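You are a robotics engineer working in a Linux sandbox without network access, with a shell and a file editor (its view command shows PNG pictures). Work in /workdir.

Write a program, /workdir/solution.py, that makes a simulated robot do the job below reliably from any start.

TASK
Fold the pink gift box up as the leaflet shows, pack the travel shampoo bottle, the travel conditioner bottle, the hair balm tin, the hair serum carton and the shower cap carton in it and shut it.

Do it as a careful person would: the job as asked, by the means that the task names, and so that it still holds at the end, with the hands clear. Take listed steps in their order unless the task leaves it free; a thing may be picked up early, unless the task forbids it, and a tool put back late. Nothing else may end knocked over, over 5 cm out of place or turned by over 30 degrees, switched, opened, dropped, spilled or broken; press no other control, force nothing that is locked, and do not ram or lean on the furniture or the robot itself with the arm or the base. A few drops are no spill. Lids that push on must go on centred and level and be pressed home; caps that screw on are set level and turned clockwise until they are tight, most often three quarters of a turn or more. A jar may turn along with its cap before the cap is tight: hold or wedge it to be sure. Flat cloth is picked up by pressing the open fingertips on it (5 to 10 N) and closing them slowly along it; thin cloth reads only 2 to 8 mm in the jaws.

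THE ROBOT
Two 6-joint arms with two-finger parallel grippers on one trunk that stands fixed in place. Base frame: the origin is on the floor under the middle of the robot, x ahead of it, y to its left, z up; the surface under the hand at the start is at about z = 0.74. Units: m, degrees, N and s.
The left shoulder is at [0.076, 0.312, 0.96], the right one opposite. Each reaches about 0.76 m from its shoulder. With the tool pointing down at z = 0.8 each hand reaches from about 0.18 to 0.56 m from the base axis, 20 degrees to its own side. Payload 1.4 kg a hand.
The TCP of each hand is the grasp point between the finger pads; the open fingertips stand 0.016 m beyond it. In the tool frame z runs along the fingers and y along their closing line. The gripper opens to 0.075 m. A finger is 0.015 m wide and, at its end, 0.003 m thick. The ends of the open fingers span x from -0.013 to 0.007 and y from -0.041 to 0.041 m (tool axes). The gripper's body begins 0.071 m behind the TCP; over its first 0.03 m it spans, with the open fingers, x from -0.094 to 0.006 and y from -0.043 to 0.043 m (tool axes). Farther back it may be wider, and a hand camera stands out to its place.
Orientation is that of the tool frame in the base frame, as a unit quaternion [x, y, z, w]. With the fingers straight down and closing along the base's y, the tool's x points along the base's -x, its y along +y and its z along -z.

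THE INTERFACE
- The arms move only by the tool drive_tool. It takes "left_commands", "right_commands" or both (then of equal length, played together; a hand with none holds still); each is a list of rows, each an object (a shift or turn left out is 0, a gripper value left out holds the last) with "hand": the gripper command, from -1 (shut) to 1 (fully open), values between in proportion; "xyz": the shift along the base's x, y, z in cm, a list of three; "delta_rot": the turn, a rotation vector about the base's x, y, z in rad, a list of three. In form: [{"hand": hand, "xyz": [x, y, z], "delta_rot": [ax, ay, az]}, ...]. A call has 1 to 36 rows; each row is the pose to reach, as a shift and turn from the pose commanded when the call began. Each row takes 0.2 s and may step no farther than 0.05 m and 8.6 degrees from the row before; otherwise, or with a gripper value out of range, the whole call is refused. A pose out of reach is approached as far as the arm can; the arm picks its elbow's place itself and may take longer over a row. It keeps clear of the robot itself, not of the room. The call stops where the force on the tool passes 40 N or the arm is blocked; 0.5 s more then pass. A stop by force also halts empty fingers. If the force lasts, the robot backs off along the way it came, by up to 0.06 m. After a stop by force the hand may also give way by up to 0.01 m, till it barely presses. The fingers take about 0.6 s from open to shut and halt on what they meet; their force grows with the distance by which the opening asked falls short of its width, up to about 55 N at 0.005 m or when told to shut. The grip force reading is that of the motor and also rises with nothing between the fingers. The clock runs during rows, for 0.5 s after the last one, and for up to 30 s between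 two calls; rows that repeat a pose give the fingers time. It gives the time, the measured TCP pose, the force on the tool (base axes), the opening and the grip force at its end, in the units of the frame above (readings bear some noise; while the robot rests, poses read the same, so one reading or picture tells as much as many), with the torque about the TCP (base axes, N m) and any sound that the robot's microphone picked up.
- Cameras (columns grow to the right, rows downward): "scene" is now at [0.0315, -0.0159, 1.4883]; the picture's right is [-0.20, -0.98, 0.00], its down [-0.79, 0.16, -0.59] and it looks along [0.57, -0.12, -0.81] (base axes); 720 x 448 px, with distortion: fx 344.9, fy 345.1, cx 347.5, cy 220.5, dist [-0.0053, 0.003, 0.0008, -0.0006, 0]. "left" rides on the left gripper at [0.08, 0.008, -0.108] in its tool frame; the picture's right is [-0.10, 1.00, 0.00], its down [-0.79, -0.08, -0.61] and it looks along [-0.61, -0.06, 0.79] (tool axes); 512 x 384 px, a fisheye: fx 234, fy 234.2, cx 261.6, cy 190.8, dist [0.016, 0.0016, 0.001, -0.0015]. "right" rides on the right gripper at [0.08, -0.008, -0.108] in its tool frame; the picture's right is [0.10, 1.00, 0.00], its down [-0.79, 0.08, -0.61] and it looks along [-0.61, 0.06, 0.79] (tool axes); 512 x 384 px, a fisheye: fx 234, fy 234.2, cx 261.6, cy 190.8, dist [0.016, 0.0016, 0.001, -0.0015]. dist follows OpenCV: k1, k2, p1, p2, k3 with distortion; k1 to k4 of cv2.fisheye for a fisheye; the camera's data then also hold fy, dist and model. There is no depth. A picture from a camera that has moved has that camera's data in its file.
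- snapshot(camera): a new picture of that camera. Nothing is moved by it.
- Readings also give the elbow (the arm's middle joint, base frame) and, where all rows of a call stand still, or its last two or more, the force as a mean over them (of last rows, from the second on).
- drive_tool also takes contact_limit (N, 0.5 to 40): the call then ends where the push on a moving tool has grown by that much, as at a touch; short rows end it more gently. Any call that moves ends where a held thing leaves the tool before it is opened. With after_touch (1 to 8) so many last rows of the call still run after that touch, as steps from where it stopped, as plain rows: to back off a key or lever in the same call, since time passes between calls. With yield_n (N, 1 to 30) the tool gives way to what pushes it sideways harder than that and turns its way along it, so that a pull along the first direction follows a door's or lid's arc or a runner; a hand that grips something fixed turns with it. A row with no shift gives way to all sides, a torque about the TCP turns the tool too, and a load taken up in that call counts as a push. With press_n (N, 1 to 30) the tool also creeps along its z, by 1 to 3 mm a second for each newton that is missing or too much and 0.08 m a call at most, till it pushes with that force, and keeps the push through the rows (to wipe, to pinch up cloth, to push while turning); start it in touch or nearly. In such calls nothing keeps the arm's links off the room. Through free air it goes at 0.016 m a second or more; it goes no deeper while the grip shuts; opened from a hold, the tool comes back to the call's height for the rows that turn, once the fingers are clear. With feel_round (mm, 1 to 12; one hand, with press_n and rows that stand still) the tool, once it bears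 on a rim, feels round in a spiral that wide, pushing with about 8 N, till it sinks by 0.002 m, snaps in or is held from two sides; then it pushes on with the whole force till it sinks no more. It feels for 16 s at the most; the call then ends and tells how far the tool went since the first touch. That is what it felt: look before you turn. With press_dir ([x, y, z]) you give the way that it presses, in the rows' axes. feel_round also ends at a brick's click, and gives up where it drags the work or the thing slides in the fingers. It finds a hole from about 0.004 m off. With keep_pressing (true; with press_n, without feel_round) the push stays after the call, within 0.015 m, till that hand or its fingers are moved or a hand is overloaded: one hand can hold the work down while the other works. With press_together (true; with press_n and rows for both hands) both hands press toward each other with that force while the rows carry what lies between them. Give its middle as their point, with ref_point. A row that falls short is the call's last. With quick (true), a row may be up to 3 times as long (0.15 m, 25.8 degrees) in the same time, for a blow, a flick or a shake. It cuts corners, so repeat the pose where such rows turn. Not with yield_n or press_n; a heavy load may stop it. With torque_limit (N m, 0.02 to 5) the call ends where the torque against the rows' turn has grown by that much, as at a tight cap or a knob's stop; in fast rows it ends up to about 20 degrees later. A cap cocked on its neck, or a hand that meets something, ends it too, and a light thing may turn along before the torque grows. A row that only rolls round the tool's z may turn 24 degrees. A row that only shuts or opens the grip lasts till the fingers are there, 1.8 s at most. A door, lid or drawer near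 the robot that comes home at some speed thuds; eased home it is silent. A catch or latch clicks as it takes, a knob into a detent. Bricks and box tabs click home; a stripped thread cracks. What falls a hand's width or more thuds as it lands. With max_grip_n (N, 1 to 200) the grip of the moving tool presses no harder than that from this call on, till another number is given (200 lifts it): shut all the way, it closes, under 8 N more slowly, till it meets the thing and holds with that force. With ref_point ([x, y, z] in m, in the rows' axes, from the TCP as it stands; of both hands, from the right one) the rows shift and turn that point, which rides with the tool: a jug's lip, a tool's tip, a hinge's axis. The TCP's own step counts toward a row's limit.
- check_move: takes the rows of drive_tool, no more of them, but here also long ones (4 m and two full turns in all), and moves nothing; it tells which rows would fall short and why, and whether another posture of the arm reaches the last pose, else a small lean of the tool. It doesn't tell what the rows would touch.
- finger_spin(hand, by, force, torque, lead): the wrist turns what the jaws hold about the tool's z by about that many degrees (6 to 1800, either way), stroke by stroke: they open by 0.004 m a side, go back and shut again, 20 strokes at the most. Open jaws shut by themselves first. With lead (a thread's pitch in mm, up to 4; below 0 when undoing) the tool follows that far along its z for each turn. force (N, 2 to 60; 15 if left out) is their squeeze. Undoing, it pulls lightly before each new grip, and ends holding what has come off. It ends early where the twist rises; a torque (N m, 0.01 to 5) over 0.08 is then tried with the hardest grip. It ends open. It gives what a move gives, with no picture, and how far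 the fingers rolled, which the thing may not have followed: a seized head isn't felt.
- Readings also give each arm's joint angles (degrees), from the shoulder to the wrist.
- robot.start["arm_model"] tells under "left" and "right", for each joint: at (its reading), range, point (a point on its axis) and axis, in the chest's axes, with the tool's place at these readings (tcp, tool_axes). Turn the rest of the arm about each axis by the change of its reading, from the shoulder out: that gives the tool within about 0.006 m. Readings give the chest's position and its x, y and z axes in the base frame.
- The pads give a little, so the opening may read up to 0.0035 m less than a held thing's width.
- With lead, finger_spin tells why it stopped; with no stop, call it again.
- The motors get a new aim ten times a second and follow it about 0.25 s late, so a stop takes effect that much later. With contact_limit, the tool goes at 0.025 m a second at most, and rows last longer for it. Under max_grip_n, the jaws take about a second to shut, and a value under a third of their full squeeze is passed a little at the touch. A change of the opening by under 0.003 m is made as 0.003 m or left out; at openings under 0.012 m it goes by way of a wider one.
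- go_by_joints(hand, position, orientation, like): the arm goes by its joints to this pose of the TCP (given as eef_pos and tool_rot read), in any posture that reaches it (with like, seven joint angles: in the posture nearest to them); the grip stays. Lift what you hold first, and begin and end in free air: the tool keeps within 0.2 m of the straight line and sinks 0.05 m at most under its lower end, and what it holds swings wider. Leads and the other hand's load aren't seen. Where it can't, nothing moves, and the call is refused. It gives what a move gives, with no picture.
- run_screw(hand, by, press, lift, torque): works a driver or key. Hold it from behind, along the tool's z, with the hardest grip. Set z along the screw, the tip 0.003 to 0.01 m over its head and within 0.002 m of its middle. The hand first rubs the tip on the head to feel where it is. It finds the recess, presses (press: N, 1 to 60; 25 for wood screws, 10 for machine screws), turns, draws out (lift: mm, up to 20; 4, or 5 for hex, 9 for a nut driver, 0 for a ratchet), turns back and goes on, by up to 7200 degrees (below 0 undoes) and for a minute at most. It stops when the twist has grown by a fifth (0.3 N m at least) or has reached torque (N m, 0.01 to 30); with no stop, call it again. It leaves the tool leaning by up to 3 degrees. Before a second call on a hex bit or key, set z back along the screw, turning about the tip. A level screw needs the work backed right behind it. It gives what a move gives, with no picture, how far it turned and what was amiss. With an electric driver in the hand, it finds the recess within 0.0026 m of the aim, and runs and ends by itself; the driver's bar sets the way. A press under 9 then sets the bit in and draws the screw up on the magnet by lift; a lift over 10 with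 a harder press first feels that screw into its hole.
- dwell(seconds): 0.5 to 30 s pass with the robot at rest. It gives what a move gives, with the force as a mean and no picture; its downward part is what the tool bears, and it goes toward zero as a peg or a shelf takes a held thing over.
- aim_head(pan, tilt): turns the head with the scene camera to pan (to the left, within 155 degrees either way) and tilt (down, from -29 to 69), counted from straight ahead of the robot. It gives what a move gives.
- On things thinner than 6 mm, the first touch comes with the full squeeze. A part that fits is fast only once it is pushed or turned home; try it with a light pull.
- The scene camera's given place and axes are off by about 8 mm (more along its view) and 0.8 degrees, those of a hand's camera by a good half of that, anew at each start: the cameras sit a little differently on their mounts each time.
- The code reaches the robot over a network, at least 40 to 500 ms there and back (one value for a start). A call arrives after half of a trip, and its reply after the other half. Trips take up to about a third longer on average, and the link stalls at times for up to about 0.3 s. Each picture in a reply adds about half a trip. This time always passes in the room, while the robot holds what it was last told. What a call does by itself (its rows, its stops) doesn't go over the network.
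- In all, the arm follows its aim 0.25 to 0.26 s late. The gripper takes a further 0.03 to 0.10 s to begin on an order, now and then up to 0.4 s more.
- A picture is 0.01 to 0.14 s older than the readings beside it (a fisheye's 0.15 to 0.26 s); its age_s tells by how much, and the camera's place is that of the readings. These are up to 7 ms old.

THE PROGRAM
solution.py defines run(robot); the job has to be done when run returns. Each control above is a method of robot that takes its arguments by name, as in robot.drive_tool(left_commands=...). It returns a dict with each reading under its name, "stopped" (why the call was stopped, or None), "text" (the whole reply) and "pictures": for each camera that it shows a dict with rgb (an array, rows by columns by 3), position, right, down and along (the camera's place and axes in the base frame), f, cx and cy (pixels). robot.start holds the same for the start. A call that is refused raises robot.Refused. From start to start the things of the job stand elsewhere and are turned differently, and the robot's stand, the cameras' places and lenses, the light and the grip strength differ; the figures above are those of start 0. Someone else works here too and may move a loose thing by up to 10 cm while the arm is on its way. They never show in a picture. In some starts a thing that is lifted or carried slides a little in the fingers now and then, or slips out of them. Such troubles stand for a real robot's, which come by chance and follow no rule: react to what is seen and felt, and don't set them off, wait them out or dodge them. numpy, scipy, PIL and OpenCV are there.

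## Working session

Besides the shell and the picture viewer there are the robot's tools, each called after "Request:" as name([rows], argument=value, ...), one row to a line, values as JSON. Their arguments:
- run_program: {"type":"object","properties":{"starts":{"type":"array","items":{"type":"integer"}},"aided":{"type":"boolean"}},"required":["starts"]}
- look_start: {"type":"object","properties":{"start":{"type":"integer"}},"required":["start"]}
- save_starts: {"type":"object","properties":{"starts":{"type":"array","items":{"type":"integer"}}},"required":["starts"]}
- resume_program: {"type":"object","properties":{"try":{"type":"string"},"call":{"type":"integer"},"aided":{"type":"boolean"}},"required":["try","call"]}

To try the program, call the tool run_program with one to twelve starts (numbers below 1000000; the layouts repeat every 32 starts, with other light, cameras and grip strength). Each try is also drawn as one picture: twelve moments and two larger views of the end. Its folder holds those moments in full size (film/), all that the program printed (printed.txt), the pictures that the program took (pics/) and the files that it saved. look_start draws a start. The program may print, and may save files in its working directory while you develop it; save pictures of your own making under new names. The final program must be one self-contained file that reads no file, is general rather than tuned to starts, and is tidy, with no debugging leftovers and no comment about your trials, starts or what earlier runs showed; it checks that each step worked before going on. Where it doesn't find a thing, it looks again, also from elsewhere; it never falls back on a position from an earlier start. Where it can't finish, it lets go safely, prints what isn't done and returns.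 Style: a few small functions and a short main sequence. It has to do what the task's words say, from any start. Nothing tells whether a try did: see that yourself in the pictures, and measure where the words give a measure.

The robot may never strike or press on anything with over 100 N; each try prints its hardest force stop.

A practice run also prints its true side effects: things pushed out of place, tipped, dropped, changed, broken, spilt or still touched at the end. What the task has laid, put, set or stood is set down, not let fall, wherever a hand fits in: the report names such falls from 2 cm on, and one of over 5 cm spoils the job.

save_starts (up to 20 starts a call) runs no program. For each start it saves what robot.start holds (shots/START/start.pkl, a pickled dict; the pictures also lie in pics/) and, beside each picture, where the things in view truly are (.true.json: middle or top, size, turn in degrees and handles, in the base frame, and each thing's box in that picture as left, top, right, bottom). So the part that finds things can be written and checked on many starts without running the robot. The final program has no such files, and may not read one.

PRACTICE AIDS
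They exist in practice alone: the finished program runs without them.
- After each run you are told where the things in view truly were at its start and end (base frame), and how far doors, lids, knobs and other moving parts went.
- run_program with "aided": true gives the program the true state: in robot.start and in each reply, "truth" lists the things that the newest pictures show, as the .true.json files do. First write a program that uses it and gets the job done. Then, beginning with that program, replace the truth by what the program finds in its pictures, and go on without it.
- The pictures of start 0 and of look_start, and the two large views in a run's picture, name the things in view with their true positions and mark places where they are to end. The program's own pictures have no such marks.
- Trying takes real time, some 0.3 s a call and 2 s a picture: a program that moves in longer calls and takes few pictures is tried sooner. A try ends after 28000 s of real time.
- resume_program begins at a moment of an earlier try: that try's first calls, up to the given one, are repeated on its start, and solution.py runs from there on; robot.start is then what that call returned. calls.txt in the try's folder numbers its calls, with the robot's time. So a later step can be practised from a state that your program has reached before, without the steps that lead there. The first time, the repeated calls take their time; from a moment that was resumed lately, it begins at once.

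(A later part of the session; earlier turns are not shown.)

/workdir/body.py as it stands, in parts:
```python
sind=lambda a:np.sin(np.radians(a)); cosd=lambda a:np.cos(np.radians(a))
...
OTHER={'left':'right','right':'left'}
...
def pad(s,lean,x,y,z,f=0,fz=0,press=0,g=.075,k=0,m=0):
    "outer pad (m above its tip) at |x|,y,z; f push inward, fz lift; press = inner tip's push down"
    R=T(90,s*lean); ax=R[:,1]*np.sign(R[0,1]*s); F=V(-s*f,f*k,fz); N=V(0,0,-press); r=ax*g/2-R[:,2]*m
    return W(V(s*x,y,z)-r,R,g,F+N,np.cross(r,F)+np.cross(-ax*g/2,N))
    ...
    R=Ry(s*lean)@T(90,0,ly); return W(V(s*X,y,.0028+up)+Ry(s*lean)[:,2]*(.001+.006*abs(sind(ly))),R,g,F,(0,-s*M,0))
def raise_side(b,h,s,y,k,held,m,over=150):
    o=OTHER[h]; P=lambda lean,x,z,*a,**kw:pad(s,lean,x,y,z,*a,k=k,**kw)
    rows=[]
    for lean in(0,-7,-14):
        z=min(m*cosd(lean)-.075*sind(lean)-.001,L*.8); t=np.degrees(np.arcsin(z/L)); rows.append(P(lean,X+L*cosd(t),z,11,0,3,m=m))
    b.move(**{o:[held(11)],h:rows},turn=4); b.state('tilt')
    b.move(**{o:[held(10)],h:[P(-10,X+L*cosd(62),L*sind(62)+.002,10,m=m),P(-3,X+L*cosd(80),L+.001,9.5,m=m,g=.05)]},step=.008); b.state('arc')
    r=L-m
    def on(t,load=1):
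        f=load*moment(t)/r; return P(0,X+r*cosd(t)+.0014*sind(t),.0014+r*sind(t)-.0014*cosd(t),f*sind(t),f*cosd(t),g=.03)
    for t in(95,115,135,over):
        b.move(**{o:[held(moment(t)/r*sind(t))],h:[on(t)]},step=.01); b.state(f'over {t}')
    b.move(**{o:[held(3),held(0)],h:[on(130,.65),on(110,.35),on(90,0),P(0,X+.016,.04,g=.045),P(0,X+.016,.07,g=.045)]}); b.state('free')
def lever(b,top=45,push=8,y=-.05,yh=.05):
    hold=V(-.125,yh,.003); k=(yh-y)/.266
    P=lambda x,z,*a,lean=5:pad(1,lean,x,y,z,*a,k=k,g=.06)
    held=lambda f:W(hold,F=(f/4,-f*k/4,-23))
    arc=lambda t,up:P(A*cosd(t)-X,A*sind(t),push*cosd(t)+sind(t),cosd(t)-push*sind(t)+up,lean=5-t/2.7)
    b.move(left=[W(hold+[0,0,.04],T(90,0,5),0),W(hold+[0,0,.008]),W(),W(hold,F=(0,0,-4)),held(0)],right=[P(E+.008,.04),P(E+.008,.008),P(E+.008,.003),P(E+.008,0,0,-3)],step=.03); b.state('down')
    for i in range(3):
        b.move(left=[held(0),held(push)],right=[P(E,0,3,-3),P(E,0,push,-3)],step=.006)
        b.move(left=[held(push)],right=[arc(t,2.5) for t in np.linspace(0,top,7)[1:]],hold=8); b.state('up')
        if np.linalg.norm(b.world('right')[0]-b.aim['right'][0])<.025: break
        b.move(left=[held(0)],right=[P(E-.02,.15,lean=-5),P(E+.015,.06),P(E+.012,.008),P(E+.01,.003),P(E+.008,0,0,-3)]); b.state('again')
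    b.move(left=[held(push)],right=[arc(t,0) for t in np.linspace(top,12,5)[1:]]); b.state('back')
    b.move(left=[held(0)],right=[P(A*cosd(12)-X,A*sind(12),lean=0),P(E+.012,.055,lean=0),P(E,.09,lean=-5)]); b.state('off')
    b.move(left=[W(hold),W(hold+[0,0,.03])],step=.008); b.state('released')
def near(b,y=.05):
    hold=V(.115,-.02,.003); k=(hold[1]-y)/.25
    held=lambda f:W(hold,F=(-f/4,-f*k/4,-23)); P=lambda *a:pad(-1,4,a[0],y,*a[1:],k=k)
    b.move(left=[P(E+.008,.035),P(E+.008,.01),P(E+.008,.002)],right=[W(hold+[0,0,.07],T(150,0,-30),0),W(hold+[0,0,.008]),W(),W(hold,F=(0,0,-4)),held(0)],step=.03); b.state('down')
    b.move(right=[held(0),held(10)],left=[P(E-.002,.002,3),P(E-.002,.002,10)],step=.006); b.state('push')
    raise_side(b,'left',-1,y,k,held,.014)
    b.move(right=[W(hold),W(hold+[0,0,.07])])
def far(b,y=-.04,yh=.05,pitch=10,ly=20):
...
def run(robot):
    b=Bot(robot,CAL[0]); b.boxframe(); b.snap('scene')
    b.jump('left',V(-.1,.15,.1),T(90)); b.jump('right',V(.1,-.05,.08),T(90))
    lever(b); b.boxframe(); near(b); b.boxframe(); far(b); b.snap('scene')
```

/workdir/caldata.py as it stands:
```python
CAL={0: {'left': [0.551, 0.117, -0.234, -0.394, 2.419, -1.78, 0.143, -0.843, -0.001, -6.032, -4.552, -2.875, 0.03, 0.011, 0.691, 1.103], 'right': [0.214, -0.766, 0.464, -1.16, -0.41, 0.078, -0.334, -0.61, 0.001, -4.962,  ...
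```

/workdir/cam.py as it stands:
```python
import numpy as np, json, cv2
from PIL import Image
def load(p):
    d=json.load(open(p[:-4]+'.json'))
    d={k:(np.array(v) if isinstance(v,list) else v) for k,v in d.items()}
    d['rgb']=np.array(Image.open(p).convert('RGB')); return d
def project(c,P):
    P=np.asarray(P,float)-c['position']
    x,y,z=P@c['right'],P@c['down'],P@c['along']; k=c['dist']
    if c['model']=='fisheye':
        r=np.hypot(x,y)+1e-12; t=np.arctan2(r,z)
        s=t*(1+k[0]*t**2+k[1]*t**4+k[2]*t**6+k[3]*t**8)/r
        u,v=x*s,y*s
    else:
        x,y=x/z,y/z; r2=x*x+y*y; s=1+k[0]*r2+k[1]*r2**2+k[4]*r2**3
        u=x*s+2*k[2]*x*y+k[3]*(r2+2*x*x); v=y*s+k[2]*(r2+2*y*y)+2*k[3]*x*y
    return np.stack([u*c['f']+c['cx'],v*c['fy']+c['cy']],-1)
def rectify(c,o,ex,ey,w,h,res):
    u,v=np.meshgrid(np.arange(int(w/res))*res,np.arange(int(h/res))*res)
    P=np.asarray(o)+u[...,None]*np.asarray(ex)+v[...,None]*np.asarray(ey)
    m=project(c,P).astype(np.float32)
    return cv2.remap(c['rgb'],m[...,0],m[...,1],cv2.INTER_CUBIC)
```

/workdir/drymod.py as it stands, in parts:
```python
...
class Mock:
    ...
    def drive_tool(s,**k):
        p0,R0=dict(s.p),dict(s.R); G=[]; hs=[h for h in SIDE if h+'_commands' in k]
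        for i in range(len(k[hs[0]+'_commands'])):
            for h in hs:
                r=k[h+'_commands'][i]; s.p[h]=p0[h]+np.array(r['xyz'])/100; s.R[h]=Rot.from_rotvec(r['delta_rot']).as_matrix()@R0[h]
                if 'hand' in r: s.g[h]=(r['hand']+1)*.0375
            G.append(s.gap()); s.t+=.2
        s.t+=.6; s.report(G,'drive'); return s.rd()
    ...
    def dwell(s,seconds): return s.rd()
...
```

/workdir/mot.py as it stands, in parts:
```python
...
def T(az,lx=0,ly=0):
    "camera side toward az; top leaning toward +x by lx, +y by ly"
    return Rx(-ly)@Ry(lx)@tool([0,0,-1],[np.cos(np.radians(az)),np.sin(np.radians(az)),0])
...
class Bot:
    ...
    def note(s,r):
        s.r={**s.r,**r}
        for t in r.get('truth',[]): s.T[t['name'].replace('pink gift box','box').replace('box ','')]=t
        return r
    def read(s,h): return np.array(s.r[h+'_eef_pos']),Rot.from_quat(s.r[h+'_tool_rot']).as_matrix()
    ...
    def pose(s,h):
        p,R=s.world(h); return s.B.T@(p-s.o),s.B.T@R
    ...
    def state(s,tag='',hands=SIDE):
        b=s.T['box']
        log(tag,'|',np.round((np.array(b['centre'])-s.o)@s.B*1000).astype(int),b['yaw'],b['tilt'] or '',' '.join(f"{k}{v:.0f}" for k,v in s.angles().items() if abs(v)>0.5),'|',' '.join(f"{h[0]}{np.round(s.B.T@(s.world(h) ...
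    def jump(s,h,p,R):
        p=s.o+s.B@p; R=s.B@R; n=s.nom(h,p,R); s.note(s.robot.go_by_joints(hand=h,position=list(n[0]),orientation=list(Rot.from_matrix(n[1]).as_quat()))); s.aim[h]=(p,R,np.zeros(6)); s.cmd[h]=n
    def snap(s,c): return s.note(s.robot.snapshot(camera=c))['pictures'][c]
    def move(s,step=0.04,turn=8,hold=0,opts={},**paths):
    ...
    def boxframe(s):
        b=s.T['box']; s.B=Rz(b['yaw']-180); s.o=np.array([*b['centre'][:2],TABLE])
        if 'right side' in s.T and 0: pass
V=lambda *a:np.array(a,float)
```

```bash
cd /workdir && ./show -p scene -w 700; cat runs/039*/printed.txt; cat show dry drymod.py opt.py
```

```text
down | [0 0 2] 176.0 RF1 | l[ 0 3 -3] a0 F[ -1 2 -23] o0 r[-2 -1 0] a1 F[ 1 0 -2] o60 
up | [-25 1 65] 176.0 43 RS42 LS6 RF1 FW1 BW11 | l[ 0 3 -2] a1 F[ 2 0 -22] o0 r[-4 5 -1] a1 F[-6 2 -4] o60 
back | [-3 0 21] 175.0 12 RS12 LS2 RF1 FW2 BW2 | l[ 0 3 -3] a1 F[ 3 0 -20] o0 r[-8 3 3] a1 F[-4 2 -1] o60 
off | [-2 0 17] 175.0 9 RS9 LS1 RF1 FW2 BW2 | l[-1 3 -3] a1 F[ 1 1 -22] o0 r[ 2 -2 1] a0 F[0 0 0] o60 
released | [-1 0 1] 175.0 RS14 LS1 RF1 FW1 | l[ 0 2 -3] a1 F[0 0 0] o0 r[ 1 -2 1] a0 F[ 0 -1 0] o60 
down | [0 0 1] 175.0 RS14 RF1 FW1 | l[ 0 -1 2] a1 F[ 0 0 -1] o75 r[-2 -5 -3] a2 F[ 0 0 -23] o0 
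push | [0 0 1] 175.0 RS18 RF1 FW1 | l[ 6 -6 5] a2 F[11 -3 -2] o75 r[-4 -3 -4] a2 F[ -1 0 -22] o0 
tilt | [0 0 1] 175.0 RS37 RF1 FW1 | l[ 6 -6 3] a2 F[12 -5 -3] o75 r[-4 -3 -4] a2 F[ 0 1 -23] o0 
arc | [0 0 1] 175.0 RS123 RF1 | l[33 -9 2] a6 F[ 6 -4 0] o50 r[-4 -3 -4] a2 F[ -1 0 -23] o0 
over 95 | [0 0 1] 175.0 RS65 | l[ 78 -35 22] a18 F[0 2 0] o30 r[-5 -3 -4] a2 F[ -2 1 -22] o0 
over 115 | [0 0 1] 175.0 RS64 | l[ 71 -37 23] a18 F[ 6 -4 -4] o30 r[-4 -2 -4] a1 F[ -4 3 -22] o0 
over 135 | [0 0 1] 175.0 RS64 LB1 | l[ 58 -42 24] a16 F[ 11 -7 -10] o30 r[-4 -3 -4] a3 F[ -3 3 -20] o0 
over 150 | [0 0 1] 175.0 RS64 LB1 | l[ 48 -32 -14] a12 F[ 2 1 -8] o30 r[-4 -2 -4] a1 F[ 0 2 -22] o0 
free | [0 0 1] 175.0 RS63 LB1 | l[ 1 2 -2] a1 F[0 0 0] o45 r[-2 -3 -3] a1 F[ 0 1 -23] o0 
pitched | [ 35 -20 9] 167.0 4 RS4 LB1 BW1 | l[-3 0 -3] a1 F[ 0 1 -12] o0 r[0 0 1] a0 F[2 0 0] o75 
push | [ 35 -20 4] 167.0 2 RS2 RF1 LB1 | l[-4 2 -4] a1 F[ 3 1 -20] o0 r[-79 13 5] a17 F[-1 0 0] o75 
level | [ 35 -20 2] 167.0 RF1 LB1 | l[-2 1 -4] a1 F[ 3 1 -17] o0 r[-80 13 12] a17 F[ 1 0 -2] o75 
tilt | [ 35 -20 1] 167.0 RF1 LB1 | l[-2 1 -4] a1 F[ 4 0 -21] o0 r[-77 12 -4] a18 F[ 1 3 -12] o75 
arc | [ 35 -20 2] 167.0 RF1 LB1 | l[-2 1 -4] a1 F[ 3 0 -18] o0 r[-74 11 -5] a16 F[ 3 0 -1] o50 
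over 95 | [ 35 -20 2] 167.0 RF1 LB1 | l[-2 1 -4] a1 F[ 5 1 -22] o0 r[-107 10 -2] a24 F[2 1 0] o30 

2 pics
ValueError(['right hand out of reach, approached as far as the arm can: row 1 (row 1: the arm would meet the other arm; short by 0.006 m and 1.0 degrees)']) [187, 184, 179, 149, 119]
#!/usr/bin/env python3
import sys,re,argparse
from sheet import *
p=argparse.ArgumentParser(); p.add_argument('-r'); p.add_argument('-c'); p.add_argument('-w',type=int,default=480); p.add_argument('-n',type=int,default=4); p.add_argument('-p',default=''); p.add_argument('-q',action='store_true'); p.add_argument('-s',default=':'); p.add_argument('-x')
a=p.parse_args(); run='runs/'+a.r if a.r else last()
if not a.q:
    t=open(run+'/log.txt').read()
    if a.x=='l': t=re.sub(r'l\[.*?o[\d.]+ ','',t)
    if a.x=='r': t=re.sub(r'r\[.*?o[\d.]+ ','',t)
    print(re.sub(r' +',' ',t))
f=eval(f'pics(run,a.p)[{a.s}]')
if f: sheet(f,cols=a.n,w=a.w,rot=True,crop=eval(a.c) if a.c else None); print(len(f),'pics')
#!/usr/bin/env python3
"""kinematic dry run of solution.py: ./dry x y yaw(mine)"""
import sys,os,numpy as np,runpy,traceback
from kin import *
def shape(h,p,R,g):
    q=ik(h,p,R); p,R,(sh,el,w,p6)=fk(h,q,True); t=lambda x,y,hh:p+R@[x,y,.016-hh]
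    caps=[(sh,el,.045,'upper'),(el,w,.062,'fore'),(w,p6,.068,'wrist'),(p6,t(-.044,0,.125),.035,'motor'),
      (t(-.075,-.035,.1),t(-.075,.035,.1),.02,'body'),(t(-.014,-.035,.1),t(-.014,.035,.1),.02,'body'),(t(-.044,-.035,.1),t(-.044,.035,.1),.02,'body'),(t(-.02,0,.14),t(.08,0,.13),.012,'stalk'),(t(.08,0,.124),t(.09,0,.135),.022,'cam')]
    for s in(1,-1): caps+=[(t(0,s*(g/2+.003),.003),t(-.006,s*(g/2+.01),.08),.006,'finger'),(t(0,s*(g/2+.003),.003),t(-.075,s*(g/2+.01),.08),.006,'finger')]
    P=np.concatenate([np.linspace(a,b,9) for a,b,r,n in caps]); return P,np.repeat([c[2] for c in caps],9),np.repeat([c[3] for c in caps],9),q
class Mock:
    class Refused(Exception): pass
    def __init__(s,x,y,yaw):
        s.p={'left':np.array([.244,.48,1.]),'right':np.array([.3,-.3,1.])}; s.R={h:tool([0,0,-1],[-1,0,0]) for h in SIDE}; s.g={h:.075 for h in SIDE}; s.t=0; s.n=0
        s.box=dict(name='pink gift box',centre=[x,y,.741],yaw=yaw+180,tilt=0); s.start=s.rd()
    def rd(s):
        r=dict(time=s.t,stopped=None,text='',truth=[s.box],pictures={c:None for c in('left','right','scene')})
        for h in SIDE: r.update({h+'_eef_pos':s.p[h].copy(),h+'_tool_rot':Rot.from_matrix(s.R[h]).as_quat(),h+'_opening':s.g[h],h+'_contact_force':[0,0,0.],h+'_torque':[0,0,0.],h+'_grasp_force':0})
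        return r
    def gap(s):
        a,b=[shape(h,s.p[h],s.R[h],s.g[h]) for h in SIDE]; D=np.linalg.norm(a[0][:,None]-b[0],axis=2)-a[1][:,None]-b[1]; i,j=np.unravel_index(D.argmin(),D.shape)
        plat=min(np.min((np.hypot(np.maximum(k[0][:,0]-.19,0),np.maximum(k[0][:,2]-.89,0))-np.where(k[2]=='wrist',.04,k[1]))[27:]) for k in(a,b))
        return D.min(),a[2][i]+'/'+b[2][j],min(np.min(np.minimum(k[3]-LIM[:,0],LIM[:,1]-k[3])) for k in(a,b)),plat
    def report(s,G,what):
        s.n+=1; g=min(G); m=min(x[2] for x in G); pl=min(x[3] for x in G)
        if g[0]<.015 or m<6 or pl<.01: print(s.n,what,'line',[f.lineno for f in traceback.extract_stack() if f.filename=='solution.py'][:-1],f'gap {g[0]*1000:.0f} {g[1]} joint {m:.0f} platform {pl*1000:.0f}')
    def drive_tool(s,**k):
        p0,R0=dict(s.p),dict(s.R); G=[]; hs=[h for h in SIDE if h+'_commands' in k]
        for i in range(len(k[hs[0]+'_commands'])):
            for h in hs:
                r=k[h+'_commands'][i]; s.p[h]=p0[h]+np.array(r['xyz'])/100; s.R[h]=Rot.from_rotvec(r['delta_rot']).as_matrix()@R0[h]
                if 'hand' in r: s.g[h]=(r['hand']+1)*.0375
            G.append(s.gap()); s.t+=.2
        s.t+=.6; s.report(G,'drive'); return s.rd()
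    def go_by_joints(s,hand,position,orientation,**k):
        s.p[hand]=np.array(position); s.R[hand]=Rot.from_quat(orientation).as_matrix(); s.t+=2; s.report([s.gap()],'jump'); return s.rd()
    def snapshot(s,camera): return s.rd()
    def aim_head(s,**k): return s.rd()
    def dwell(s,seconds): return s.rd()
if __name__=='__main__':
    m=Mock(*map(float,sys.argv[1:4])); runpy.run_path('solution.py')['run'](m); print('time',m.t,'calls',m.n)
#!/usr/bin/env python3
"""kinematic dry run of solution.py: ./dry x y yaw(mine)"""
import sys,os,numpy as np,runpy,traceback
from kin import *
def shape(h,p,R,g):
    q=ik(h,p,R); p,R,(sh,el,w,p6)=fk(h,q,True); t=lambda x,y,hh:p+R@[x,y,.016-hh]
    caps=[(sh,el,.045,'upper'),(el,w,.062,'fore'),(w,p6,.068,'wrist'),(p6,t(-.044,0,.125),.035,'motor'),
      (t(-.075,-.035,.1),t(-.075,.035,.1),.02,'body'),(t(-.014,-.035,.1),t(-.014,.035,.1),.02,'body'),(t(-.044,-.035,.1),t(-.044,.035,.1),.02,'body'),(t(-.02,0,.14),t(.08,0,.13),.012,'stalk'),(t(.08,0,.124),t(.09,0,.135),.022,'cam')]
    for s in(1,-1): caps+=[(t(0,s*(g/2+.003),.003),t(-.006,s*(g/2+.01),.08),.006,'finger'),(t(0,s*(g/2+.003),.003),t(-.075,s*(g/2+.01),.08),.006,'finger')]
    P=np.concatenate([np.linspace(a,b,9) for a,b,r,n in caps]); return P,np.repeat([c[2] for c in caps],9),np.repeat([c[3] for c in caps],9),q
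class Mock:
    class Refused(Exception): pass
    def __init__(s,x,y,yaw):
        s.p={'left':np.array([.244,.48,1.]),'right':np.array([.3,-.3,1.])}; s.R={h:tool([0,0,-1],[-1,0,0]) for h in SIDE}; s.g={h:.075 for h in SIDE}; s.t=0; s.n=0
        s.box=dict(name='pink gift box',centre=[x,y,.741],yaw=yaw+180,tilt=0); s.start=s.rd()
    def rd(s):
        r=dict(time=s.t,stopped=None,text='',truth=[s.box],pictures={c:None for c in('left','right','scene')})
        for h in SIDE: r.update({h+'_eef_pos':s.p[h].copy(),h+'_tool_rot':Rot.from_matrix(s.R[h]).as_quat(),h+'_opening':s.g[h],h+'_contact_force':[0,0,0.],h+'_torque':[0,0,0.],h+'_grasp_force':0})
        return r
    def gap(s):
        a,b=[shape(h,s.p[h],s.R[h],s.g[h]) for h in SIDE]; D=np.linalg.norm(a[0][:,None]-b[0],axis=2)-a[1][:,None]-b[1]; i,j=np.unravel_index(D.argmin(),D.shape)
        plat=min(np.min((np.hypot(np.maximum(k[0][:,0]-.19,0),np.maximum(k[0][:,2]-.89,0))-np.where(k[2]=='wrist',.04,k[1]))[27:]) for k in(a,b))
        return D.min(),a[2][i]+'/'+b[2][j],min(np.min(np.minimum(k[3]-LIM[:,0],LIM[:,1]-k[3])) for k in(a,b)),plat
    def report(s,G,what):
        s.n+=1; g=min(G); m=min(x[2] for x in G); pl=min(x[3] for x in G)
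        if g[0]<.03 or m<6 or pl<.02: print(s.n,what,'line',[f.lineno for f in traceback.extract_stack() if f.filename=='solution.py'][:-1],f'gap {g[0]*1000:.0f} {g[1]} joint {m:.0f} platform {pl*1000:.0f}')
    def drive_tool(s,**k):
        p0,R0=dict(s.p),dict(s.R); G=[]; hs=[h for h in SIDE if h+'_commands' in k]
        for i in range(len(k[hs[0]+'_commands'])):
            for h in hs:
                r=k[h+'_commands'][i]; s.p[h]=p0[h]+np.array(r['xyz'])/100; s.R[h]=Rot.from_rotvec(r['delta_rot']).as_matrix()@R0[h]
                if 'hand' in r: s.g[h]=(r['hand']+1)*.0375
            G.append(s.gap()); s.t+=.2
        s.t+=.6; s.report(G,'drive'); return s.rd()
    def go_by_joints(s,hand,position,orientation,**k):
        s.p[hand]=np.array(position); s.R[hand]=Rot.from_quat(orientation).as_matrix(); s.t+=2; s.report([s.gap()],'jump'); return s.rd()
    def snapshot(s,camera): return s.rd()
    def aim_head(s,**k): return s.rd()
    def dwell(s,seconds): return s.rd()
if __name__=='__main__':
    m=Mock(*map(float,sys.argv[1:4])); runpy.run_path('solution.py')['run'](m); print('time',m.t,'calls',m.n)
"""best(hand, pts[(p,F)], box, others) -> orientation (az,lx,ly) with best margins; box=(x,y,yaw)"""
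from search import *
def shp(h,box,p,R,g=0,F=None):
    B=Rz(box[2]); return sh(h,np.array([box[0],box[1],.74])+B@np.array(p,float),B@R,g,None if F is None else B@np.array(F,float))
def score(h,box,pts,R,others=(),g=0):
    r=[shp(h,box,p,R,g,F) for p,F in pts]
    if not all(r): return None
    return min(k[1] for k in r),min(k[2] for k in r)*1000,min([gap(k[0],o[0])*1000 for k in r for o in others]+[200])
def best(h,box,pts,others=(),AZ=range(0,360,15),LX=range(-40,41,10),LY=range(-40,41,10),n=3,g=0,pen=.02):
    out=[]
    for a in itertools.product(AZ,LX,LY):
        s=score(h,box,pts,T(*a),others,g)
        if s: out.append((min(s[0]/10,s[1]/40,s[2]/35,1.3)-pen*np.hypot(a[1],a[2]),a,np.round(s)))
    out.sort(key=lambda t:-t[0])
    for o in out[:n]: print(h,o[1],'joint/plat/gap',o[2])
    if not out: print(h,'none')
if __name__=='__main__':
    box=(.393,-.115,-4)
    ot=[shp('right',box,p,T(90,5),.06,F) for p,F in(((.111,-.03,0),(-7,0,0)),((.067,-.03,.137),(-5,0,-1)))]
    best('left',box,[((-.125,.03,0),(3,0,-22)),((-.125,.03,0),None)],ot)
    for az in(90,270): print(az,[score('right',box,[(p,F)],T(az,5),g=.06) for p,F in(((.111,-.03,0),(-7,0,0)),((.067,-.03,.137),(-5,0,-1)))])
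```

```bash
cd /workdir && cat caldata.py; ls -la --time-style=full-iso runs/039_start0 | head; ls -la --time-style=full-iso runs/039_start0/film | head -5; ls start0/pics; python3 - <<'E'
import json
d=json.load(open('shots/0/pics/000_scene.true.json')) if __import__('os').path.exists('shots/0/pics/000_scene.true.json') else None
import glob; print(glob.glob('shots/0/*'),glob.glob('shots/0/pics/*'))
E
grep -n "V0" -A12 calib.py | head -40
```

```text
CAL={0: {'left': [0.551, 0.117, -0.234, -0.394, 2.419, -1.78, 0.143, -0.843, -0.001, -6.032, -4.552, -2.875, 0.03, 0.011, 0.691, 1.103], 'right': [0.214, -0.766, 0.464, -1.16, -0.41, 0.078, -0.334, -0.61, 0.001, -4.962, -1.098, -3.602, 0.071, -0.058, 0.692, 1.646]}, 3: {'left': [-0.363, 1.606, -0.678, 5.083, -0.867, -1.801, 0.221, -0.73, 0.001, 18.743, 3.52, -0.092, 0.026, -0.135, 0.927, -0.156], 'right': [-0.198, -0.611, -0.024, 5.434, -0.492, 0.586, 0.103, -2.201, -0.0, 11.766, -0.531, -17.821, 0.194, -0.428, 1.21, 1.181]}}
total 1624
drwxr-xr-x  4 agent agent    4096 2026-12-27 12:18:42.237883081 +0000 .
drwxr-xr-x 40 agent agent    4096 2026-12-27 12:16:03.021876408 +0000 ..
-rw-r--r--  1 agent agent     718 1970-01-01 00:00:00.000000000 +0000 calls.txt
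drwxr-xr-x  2 agent agent    4096 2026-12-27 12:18:42.089883075 +0000 film
-rw-r--r--  1 agent agent 1614040 1970-01-01 00:00:00.000000000 +0000 film.png
-rw-r--r--  1 agent agent    2126 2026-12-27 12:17:59.817881303 +0000 log.txt
drwxr-xr-x  2 agent agent    4096 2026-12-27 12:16:07.590730493 +0000 pics
-rw-r--r--  1 agent agent     183 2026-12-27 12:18:01.649881380 +0000 printed.txt
-rw-r--r--  1 agent agent   12883 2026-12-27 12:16:03.031894772 +0000 solution.py
total 3528
drwxr-xr-x 2 agent agent   4096 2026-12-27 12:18:42.089883075 +0000 .
drwxr-xr-x 4 agent agent   4096 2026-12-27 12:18:42.237883081 +0000 ..
-rw-r--r-- 1 agent agent 302234 1970-01-01 00:00:00.000000000 +0000 00_13s.png
-rw-r--r-- 1 agent agent 302022 1970-01-01 00:00:00.000000000 +0000 01_13s.png
000_left.json
000_left.png
000_right.json
000_right.png
000_scene.json
000_scene.png
['shots/0/start.pkl', 'shots/0/pics'] ['shots/0/pics/000_scene.png', 'shots/0/pics/000_left.json', 'shots/0/pics/000_left.png', 'shots/0/pics/000_scene.json', 'shots/0/pics/000_scene.true.json', 'shots/0/pics/000_right.true.json', 'shots/0/pics/000_right.png', 'shots/0/pics/000_left.true.json', 'shots/0/pics/000_right.json']
7:V0=np.array([[0,.189],[.035,.189],[.035,.191],[.07,.191],[.07,.189],[.087,.189],[.087,.1425],[.0945,.142],[.130,.142],[.139,.125],[.139,.0833],[.141,.0833],[.141,-.0833],[.139,-.0833],[.139,-.121],[.128,-.138],[.094,-.138],
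8- [.0885,-.141],[.105,-.150],[.119,-.166],[.128,-.186],[.128,-.274],[.0885,-.287],[.0865,-.2985],[.081,-.2985],[.07,-.338],[0,-.338]])
9-USE=[0,2,4,5,7,8,9,11,13,14,15,17,18,19,20,21,24,25]
10-CRE=[((.0915,.08),(.0915,-.08)),((.08,.0867),(0,.0867)),((.08,-.0866),(0,-.0866)),((.08,-.1356),(0,-.1356)),((.0873,-.15),(.0873,-.28)),((.07,-.2985),(0,-.2985)),((.1,.0833),(.135,.0833)),((.1,-.0833),(.135,-.0833))]
11-def samples(V):
12-    P=[];N=[];I=[]
13-    for k,(a,b) in enumerate([(V[i],V[i+1]) for i in USE]+[np.array(c) for c in CRE]):
14-        L=np.linalg.norm(b-a); d=(b-a)/L; n=np.array([-d[1],d[0]])
15-        for t in np.linspace(.003,L-.003,max(2,int(L/.005))):
16-            for s in (1,-1): P.append((a+d*t)*[s,1]);N.append(n*[s,1]);I.append(k)
17-    return np.c_[P,np.zeros(len(P))],np.c_[N,np.zeros(len(P))],np.array(I)
18-def moved(c,x):
19-    R=Rot.from_rotvec(x[3:]).as_matrix(); d=dict(c); d['position']=c['position']+x[:3]
--
52:            x,i=fit(c,o,B,V0); out.append((run,h,moved(c,x),c,r,o,B,x,i)); allr.append(i)
53-            print(h,(x[:3]*1000).round(1),np.degrees(x[3:]).round(1),len(i['I']),np.median(abs(i['px'])).round(2))
54-    pickle.dump(out,open('tmp/fits.pkl','wb'))
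```

View /workdir/runs/039_start0/film.png

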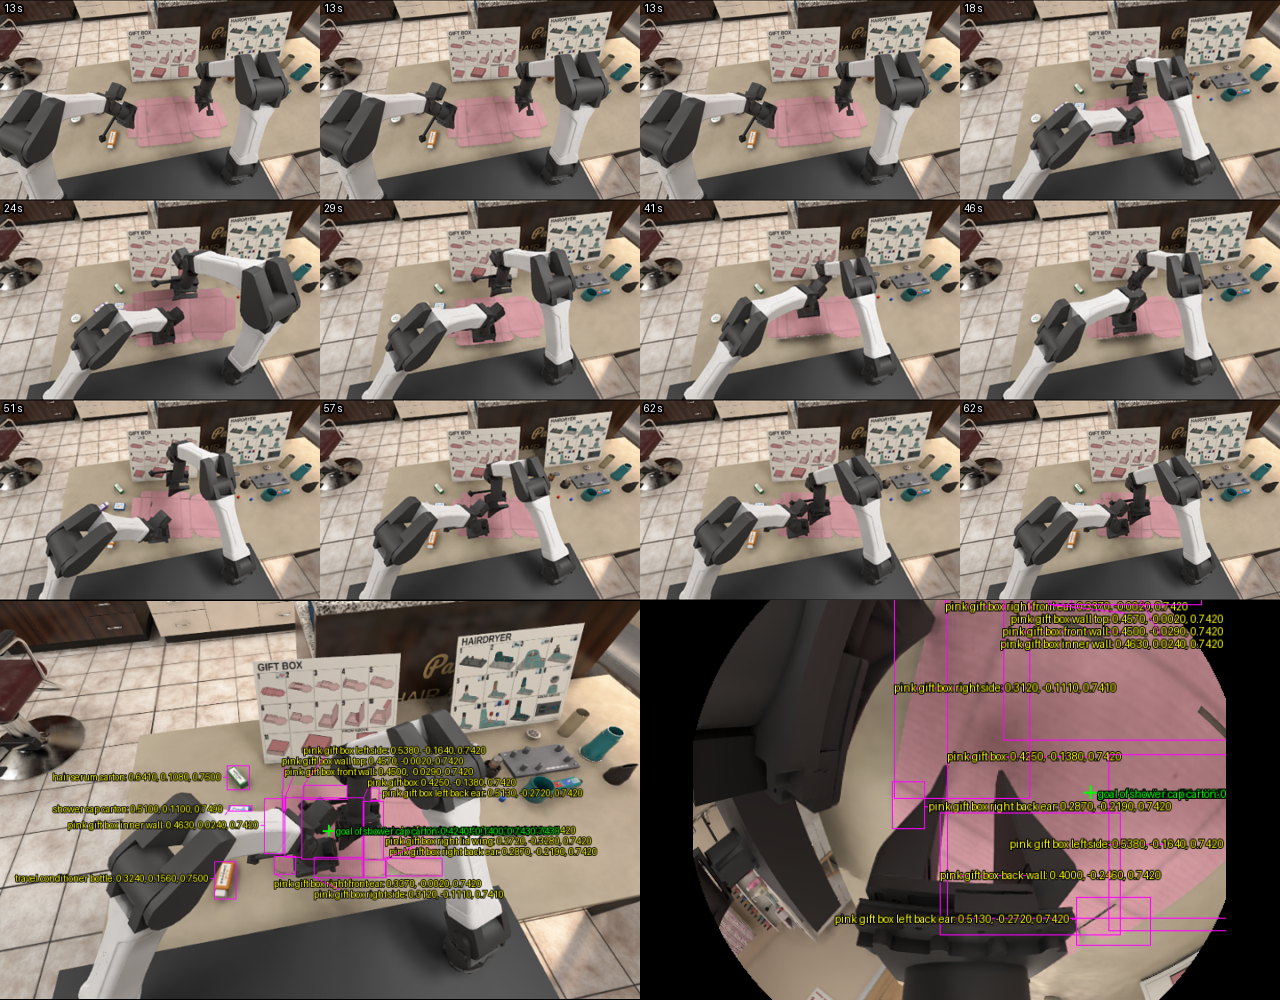

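```bash
cd /workdir
python3 - <<'E'
s=open('body.py').read()
a=s.index("def raise_side"); b=s.index("def lever")
s=s[:a]+'''def raise_side(b,h,s,y,k,held,m,over=147,r=.032):
    o=OTHER[h]; P=lambda lean,x,z,*a,**kw:pad(s,lean,x,y,z,*a,k=k,**kw)
    rows=[]
    for lean in(0,-7,-14):
        z=min(m*cosd(lean)-.075*sind(lean)-.001,L*.8); t=np.degrees(np.arcsin(z/L)); rows.append(P(lean,X+L*cosd(t),z,10,0,3,m=m))
    b.move(**{o:[held(10)],h:rows},turn=4); b.state('tilt')
    b.move(**{o:[held(8)],h:[P(-12,X+L*cosd(55),L*sind(55),8,m=m),P(-5,X+L*cosd(75),L*sind(75),7,m=m+.002,g=.06)]},step=.008); b.state('arc')
    def on(t,f): return P(0,X+r*cosd(t)+.0014*sind(t),.0014+r*sind(t)-.0014*cosd(t),f*sind(t),f*cosd(t),g=.05)
    def where():
        p,R=b.pose(h); p=p+R[:,1]*np.sign(R[0,1]*s)*b.r[h+'_opening']/2; d=V(s*p[0]-X,p[2]-.0014)
        return np.degrees(np.arctan2(d[1],d[0])),np.linalg.norm(d)
    f=7
    for t in(90,100,112,124,136,over,over):
        b.move(**{o:[held(f*sind(t))],h:[on(t,f)]},step=.01); a,q=where(); b.state(f'over {t} f{f:.1f} at {a:.0f} r{q*1000:.0f}')
        f=np.clip(f+.5+.09*(t-a),4,16)
    b.move(**{o:[held(3),held(0)],h:[on(130,.6*f),on(110,.3*f),on(90,0),P(0,X+.016,.04,g=.05),P(0,X+.016,.07,g=.05)]}); b.state('free')
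'''+s[b:]
s=s.replace("lever(b); b.boxframe(); near(b); b.boxframe(); far(b); b.snap('scene')","near(b); b.snap('scene')").replace("    b.jump('left',V(-.1,.15,.1),T(90)); b.jump('right',V(.1,-.05,.08),T(90))\n","")
open('body.py','w').write(s)
E
./mk; cat runs/039_start0/calls.txt | tr '\n' ';'
```

```text
1 1.1 s aim_head;2 1.2 s snapshot;3 5.3 s drive_tool;4 7.3 s drive_tool;5 11.3 s drive_tool;6 12.9 s drive_tool;7 13.0 s snapshot;8 13.2 s snapshot;9 14.2 s go_by_joints;10 15.6 s go_by_joints;11 18.2 s drive_tool;12 20.3 s drive_tool;13 24.1 s drive_tool;14 25.5 s drive_tool;15 26.9 s drive_tool;16 29.2 s drive_tool;17 33.0 s drive_tool;18 35.3 s drive_tool;19 37.0 s drive_tool;20 38.8 s drive_tool;21 39.6 s drive_tool;22 40.6 s drive_tool;23 41.6 s drive_tool;24 42.6 s drive_tool;25 44.3 s drive_tool;26 45.9 s drive_tool;27 49.8 s drive_tool;28 51.2 s drive_tool;29 52.6 s drive_tool;30 55.1 s drive_tool;31 56.5 s drive_tool;32 58.4 s drive_tool;33 60.1 s drive_tool;34 61.1 s drive_tool;35 61.9 s drive_tool;
```

Request:
resume_program(try="039_start0", call=16, aided=true)

```text
start 0: the program ran to its end; ended at 48 s after 15 calls; force stops 0; side effects: none; picture: runs/040_start0/film.png
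truly, at the start (base frame, m): pink gift box middle [0.461, -0.174, 0.741], turned 164.0 degrees; travel shampoo bottle middle [0.52, 0.21, 0.75], turned -56.0 degrees; pink gift box inside top [0.461, -0.176, 0.743], turned 164.0 degrees; travel conditioner bottle middle [0.324, 0.156, 0.75], turned 165.0 degrees; hair balm tin middle [0.475, 0.343, 0.75], turned 72.0 degrees; hair serum carton middle [0.641, 0.108, 0.75], turned 29.0 degrees; shower cap carton middle [0.51, 0.11, 0.749], turned -103.0 degrees; pink gift box right side middle [0.35, -0.141, 0.741], turned to 0.0 degrees (shut 90.0, open 0.0); pink gift box right front ear middle [0.381, -0.034, 0.741], turned to -0.0 degrees (shut 90.0, open 0.0); pink gift box right back ear middle [0.319, -0.248, 0.741], turned to 0.0 degrees (shut 90.0, open 0.0); pink gift box front wall middle [0.492, -0.067, 0.741], turned to -0.0 degrees (shut 90.0, open 0.0); pink gift box wall top middle [0.5, -0.04, 0.741], turned to -0.0 degrees (shut 90.0, open 0.0); pink gift box inner wall middle [0.508, -0.014, 0.741], turned to 0.0 degrees (shut 90.0, open 0.0); pink gift box back wall middle [0.43, -0.281, 0.741], turned to -0.0 degrees (shut 90.0, open 0.0); pink gift box right lid wing middle [0.298, -0.356, 0.741], turned to 0.0 degrees (shut 90.0, open 0.0); pink gift box left side middle [0.573, -0.207, 0.741], turned to 0.0 degrees (shut 90.0, open 0.0)
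truly, at the end (base frame, m): pink gift box middle [0.393, -0.115, 0.742], turned 175.0 degrees; travel shampoo bottle middle [0.52, 0.21, 0.75], turned -56.0 degrees; pink gift box inside top [0.393, -0.116, 0.743], turned 175.0 degrees; travel conditioner bottle middle [0.324, 0.156, 0.75], turned 165.0 degrees; hair balm tin middle [0.475, 0.343, 0.75], turned 72.0 degrees; hair serum carton middle [0.641, 0.108, 0.75], turned 29.0 degrees; shower cap carton middle [0.51, 0.11, 0.749], turned -103.0 degrees; pink gift box right side middle [0.296, -0.106, 0.765], turned to 74.5 degrees (shut 90.0, open 0.0); pink gift box right front ear middle [0.305, 0.006, 0.765], turned to -1.0 degrees (shut 90.0, open 0.0); pink gift box left side middle [0.509, -0.125, 0.742], turned to -0.0 degrees (shut 90.0, open 0.0); pink gift box left back ear middle [0.499, -0.235, 0.742], turned to 0.3 degrees (shut 90.0, open 0.0); pink gift box front wall middle [0.403, -0.004, 0.742], turned to 0.0 degrees (shut 90.0, open 0.0); pink gift box wall top middle [0.405, 0.024, 0.742], turned to -0.1 degrees (shut 90.0, open 0.0); pink gift box left front ear middle [0.519, -0.013, 0.742], turned to 0.1 degrees (shut 90.0, open 0.0); pink gift box inner wall middle [0.408, 0.051, 0.742], turned to 0.1 degrees (shut 90.0, open 0.0); pink gift box back wall middle [0.384, -0.226, 0.742], turned to 0.0 degrees (shut 90.0, open 0.0)
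truly, parts that move: pink gift box right side turns from 90 (shut) to 0 (open) degrees: 0 at the start, -0.2 to 137.6 on the way, 74.5 at the end; pink gift box right front ear turns from 90 (shut) to 0 (open) degrees: -0 at the start, -3.1 to 1.2 on the way, -1 at the end; pink gift box right back ear turns from 90 (shut) to 0 (open) degrees: 0 at the start, 0 to 0.1 on the way, 0.1 at the end; pink gift box front wall turns from 90 (shut) to 0 (open) degrees: -0 at the start, -0 to 1.7 on the way, 0 at the end; pink gift box wall top turns from 90 (shut) to 0 (open) degrees: -0 at the start, -0.1 to -0 on the way, -0.1 at the end; pink gift box inner wall turns from 90 (shut) to 0 (open) degrees: 0 at the start, 0 to 0.2 on the way, 0.1 at the end; pink gift box back wall turns from 90 (shut) to 0 (open) degrees: -0 at the start, -0.1 to 11.2 on the way, 0 at the end; pink gift box right lid wing turns from 90 (shut) to 0 (open) degrees: 0 at the start, 0 to 0.3 on the way, 0.3 at the end
```

```bash
cd /workdir && ./show -p scene -w 700; cat runs/040*/printed.txt
```

```text
down | [0 0 1] 175.0 RS14 RF1 FW1 | l[ 0 -2 5] a1 F[ 0 0 -1] o75 r[-2 -3 -4] a2 F[ 2 0 -23] o0 
push | [0 0 1] 175.0 RS18 RF1 FW1 | l[ 6 -8 8] a2 F[10 -4 -3] o75 r[-4 0 -3] a2 F[ 0 0 -23] o0 
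tilt | [0 0 1] 175.0 RS33 RF1 FW1 | l[ 4 -8 3] a2 F[10 -3 -2] o75 r[-4 0 -3] a2 F[ 1 0 -22] o0 
arc | [1 0 1] 175.0 RS77 RF1 FW1 | l[ 6 -7 10] a2 F[ 6 -3 -2] o60 r[-4 -1 -4] a1 F[ 0 1 -24] o0 
over 90 f7.0 at 117 r42 | [1 0 1] 175.0 RS114 RF1 FW1 | l[21 -9 7] a4 F[ 1 2 -1] o51 r[-3 -1 -3] a1 F[ -1 1 -23] o0 
over 100 f5.1 at 115 r41 | [1 0 1] 175.0 RS112 RF1 FW1 | l[14 -9 6] a4 F[ 5 -2 -2] o51 r[-3 -1 -3] a1 F[ 0 1 -23] o0 
over 112 f4.2 at 116 r40 | [1 0 1] 175.0 RS113 RF1 FW1 | l[ 7 -9 7] a3 F[ 2 0 -2] o51 r[-3 -1 -3] a1 F[ 1 0 -24] o0 
over 124 f4.4 at 124 r40 | [1 0 1] 175.0 RS121 RF1 | l[ 6 -8 7] a3 F[ 4 -1 -3] o51 r[-3 -1 -3] a1 F[ 1 1 -23] o0 
over 136 f4.9 at 135 r41 | [1 0 1] 175.0 RS133 | l[ 7 -8 7] a3 F[ 5 -3 -4] o51 r[-3 -1 -3] a1 F[ 1 1 -23] o0 
over 147 f5.5 at 139 r41 | [1 0 1] 175.0 RS136 RF-1 | l[ 5 -8 9] a3 F[ 3 -1 -5] o51 r[-2 -2 -3] a1 F[ -1 1 -23] o0 
over 147 f6.7 at 141 r41 | [1 0 1] 175.0 RS138 RF-3 | l[ 6 -8 8] a2 F[ 6 -3 -6] o51 r[-3 -1 -4] a1 F[ 1 0 -23] o0 
free | [1 0 1] 175.0 RS74 RF-1 | l[-2 0 -2] a1 F[0 0 0] o50 r[-2 -1 -3] a1 F[ 2 1 -23] o0 

2 pics
```

```bash
cd /workdir && cp body.py b_sides.py && cat > body.py <<'E'
def run(robot):
    b=Bot(robot,CAL[0]); b.boxframe(); b.snap('scene')
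    def rel(*P): b.note(robot.drive_tool(left_commands=[{'xyz':list(p)} for p in P]))
    for i in range(6):
        rel((0,0,-.4)); b.state(f'down {i}',['left'])
    b.note(robot.dwell(seconds=5)); b.state('held',['left'])
    for i in range(4):
        rel((-.5,0,.8)); b.state(f'up {i}',['left'])
    for i in range(6):
        rel((-1.3,0,.3)); b.state(f'back {i}',['left'])
    b.note(robot.dwell(seconds=5)); b.state('rest',['left'])
E
./mk; tail -n 6 runs/040_start0/calls.txt
```

```text
26 42.9 s drive_tool
27 43.8 s drive_tool
28 44.8 s drive_tool
29 46.4 s drive_tool
30 48.1 s drive_tool
31 48.1 s snapshot
```

Request:
resume_program(try="040_start0", call=28, aided=true)

```text
start 0: the program ran to its end; ended at 69 s after 19 calls; force stops 0; side effects: care box left side is still touched; picture: runs/041_start0/film.png
truly, at the start (base frame, m): pink gift box middle [0.461, -0.174, 0.741], turned 164.0 degrees; travel shampoo bottle middle [0.52, 0.21, 0.75], turned -56.0 degrees; pink gift box inside top [0.461, -0.176, 0.743], turned 164.0 degrees; travel conditioner bottle middle [0.324, 0.156, 0.75], turned 165.0 degrees; hair balm tin middle [0.475, 0.343, 0.75], turned 72.0 degrees; hair serum carton middle [0.641, 0.108, 0.75], turned 29.0 degrees; shower cap carton middle [0.51, 0.11, 0.749], turned -103.0 degrees; pink gift box right side middle [0.35, -0.141, 0.741], turned to 0.0 degrees (shut 90.0, open 0.0); pink gift box right front ear middle [0.381, -0.034, 0.741], turned to -0.0 degrees (shut 90.0, open 0.0); pink gift box right back ear middle [0.319, -0.248, 0.741], turned to 0.0 degrees (shut 90.0, open 0.0); pink gift box front wall middle [0.492, -0.067, 0.741], turned to -0.0 degrees (shut 90.0, open 0.0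); pink gift box wall top middle [0.5, -0.04, 0.741], turned to -0.0 degrees (shut 90.0, open 0.0); pink gift box inner wall middle [0.508, -0.014, 0.741], turned to 0.0 degrees (shut 90.0, open 0.0); pink gift box back wall middle [0.43, -0.281, 0.741], turned to -0.0 degrees (shut 90.0, open 0.0); pink gift box right lid wing middle [0.298, -0.356, 0.741], turned to 0.0 degrees (shut 90.0, open 0.0); pink gift box left side middle [0.573, -0.207, 0.741], turned to 0.0 degrees (shut 90.0, open 0.0)
truly, at the end (base frame, m): pink gift box middle [0.393, -0.115, 0.741], turned 175.0 degrees; travel shampoo bottle middle [0.52, 0.21, 0.75], turned -56.0 degrees; pink gift box inside top [0.393, -0.116, 0.743], turned 175.0 degrees; hair balm tin middle [0.475, 0.343, 0.75], turned 72.0 degrees; hair serum carton middle [0.641, 0.108, 0.75], turned 29.0 degrees; shower cap carton middle [0.51, 0.11, 0.749], turned -103.0 degrees; pink gift box left side middle [0.509, -0.125, 0.741], turned to -0.1 degrees (shut 90.0, open 0.0); pink gift box right side middle [0.301, -0.107, 0.766], turned to 86.3 degrees (shut 90.0, open 0.0); pink gift box right front ear middle [0.306, 0.005, 0.766], turned to -7.9 degrees (shut 90.0, open 0.0); pink gift box left back ear middle [0.499, -0.235, 0.742], turned to 0.3 degrees (shut 90.0, open 0.0); pink gift box back wall middle [0.384, -0.226, 0.741], turned to 0.1 degrees (shut 90.0, open 0.0); pink gift box left front ear middle [0.519, -0.013, 0.742], turned to 0.2 degrees (shut 90.0, open 0.0); pink gift box front wall middle [0.403, -0.004, 0.742], turned to 0.0 degrees (shut 90.0, open 0.0); pink gift box right back ear middle [0.287, -0.216, 0.766], turned to -8.2 degrees (shut 90.0, open 0.0); pink gift box wall top middle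 [0.405, 0.024, 0.742], turned to -0.1 degrees (shut 90.0, open 0.0); pink gift box inner wall middle [0.408, 0.051, 0.742], turned to 0.1 degrees (shut 90.0, open 0.0)
truly, parts that move: pink gift box right side turns from 90 (shut) to 0 (open) degrees: 0 at the start, 0 to 145.6 on the way, 86.3 at the end; pink gift box right front ear turns from 90 (shut) to 0 (open) degrees: -0 at the start, -21.4 to 1.2 on the way, -7.9 at the end; pink gift box right back ear turns from 90 (shut) to 0 (open) degrees: 0 at the start, -21.8 to 0.1 on the way, -8.2 at the end; pink gift box front wall turns from 90 (shut) to 0 (open) degrees: -0 at the start, -0 to 0.9 on the way, 0 at the end; pink gift box wall top turns from 90 (shut) to 0 (open) degrees: -0 at the start, -0.1 to -0 on the way, -0.1 at the end; pink gift box inner wall turns from 90 (shut) to 0 (open) degrees: 0 at the start, 0 to 0.2 on the way, 0.1 at the end; pink gift box back wall turns from 90 (shut) to 0 (open) degrees: -0 at the start, -0 to 0.1 on the way, 0.1 at the end; pink gift box right lid wing turns from 90 (shut) to 0 (open) degrees: 0 at the start, 0 to 0 on the way, 0 at the end
```

```bash
cd /workdir && ./show -p scene -w 700; cat runs/041*/printed.txt
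```

```text
down 0 | [0 0 1] 175.0 RS138 RF-5 RB-5 | l[0 0 0] a0 F[ 2 0 -7] o51 
down 1 | [0 0 1] 175.0 RS140 RF-7 RB-7 | l[ 1 -1 -1] a0 F[ 0 2 -9] o51 
down 2 | [0 0 1] 175.0 RS141 RF-9 RB-9 | l[ 1 0 -2] a0 F[ 2 0 -9] o51 
down 3 | [0 0 1] 175.0 RS142 RF-10 RB-11 | l[ 2 0 -3] a0 F[ 4 -2 -10] o51 
down 4 | [0 0 1] 175.0 RS143 RF-13 RB-13 | l[ 2 0 -3] a1 F[ 5 -1 -10] o51 
down 5 | [0 0 1] 175.0 RS144 RF-16 RB-16 | l[ 3 -1 -4] a1 F[ 3 1 -13] o51 
held | [0 0 1] 175.0 RS145 RF-20 RB-20 | l[ 3 -1 -5] a1 F[ 4 -1 -10] o51 
up 0 | [0 0 1] 175.0 RS146 RF-21 RB-21 | l[ 3 0 -4] a1 F[ 1 1 -11] o51 
up 1 | [0 0 1] 175.0 RS145 RF-21 RB-22 | l[ 2 -1 -3] a2 F[-1 2 -8] o51 
up 2 | [0 0 1] 175.0 RS144 RF-21 RB-21 | l[ 0 -2 -2] a3 F[ 2 -1 -6] o50 
up 3 | [0 0 1] 175.0 RS141 RF-15 RB-15 | l[-4 -3 0] a3 F[-2 3 -4] o50 
back 0 | [0 0 1] 175.0 RS127 RF-8 RB-8 | l[-16 -4 -2] a3 F[ 0 2 -1] o50 
back 1 | [0 0 1] 175.0 RS98 RF-8 RB-8 | l[-29 -5 -5] a3 F[-1 4 0] o50 
back 2 | [0 0 1] 175.0 RS86 RF-8 RB-8 | l[-40 -7 -3] a3 F[0 2 0] o50 
back 3 | [0 0 1] 175.0 RS86 RF-8 RB-8 | l[-53 -10 0] a3 F[-1 2 0] o50 
back 4 | [0 0 1] 175.0 RS86 RF-8 RB-8 | l[-65 -11 3] a3 F[-1 1 0] o50 
back 5 | [0 0 1] 175.0 RS86 RF-8 RB-8 | l[-79 -12 6] a4 F[-2 2 0] o50 
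rest | [0 0 1] 175.0 RS86 RF-8 RB-8 | l[-79 -11 5] a3 F[-1 0 0] o50 

1 pics
```

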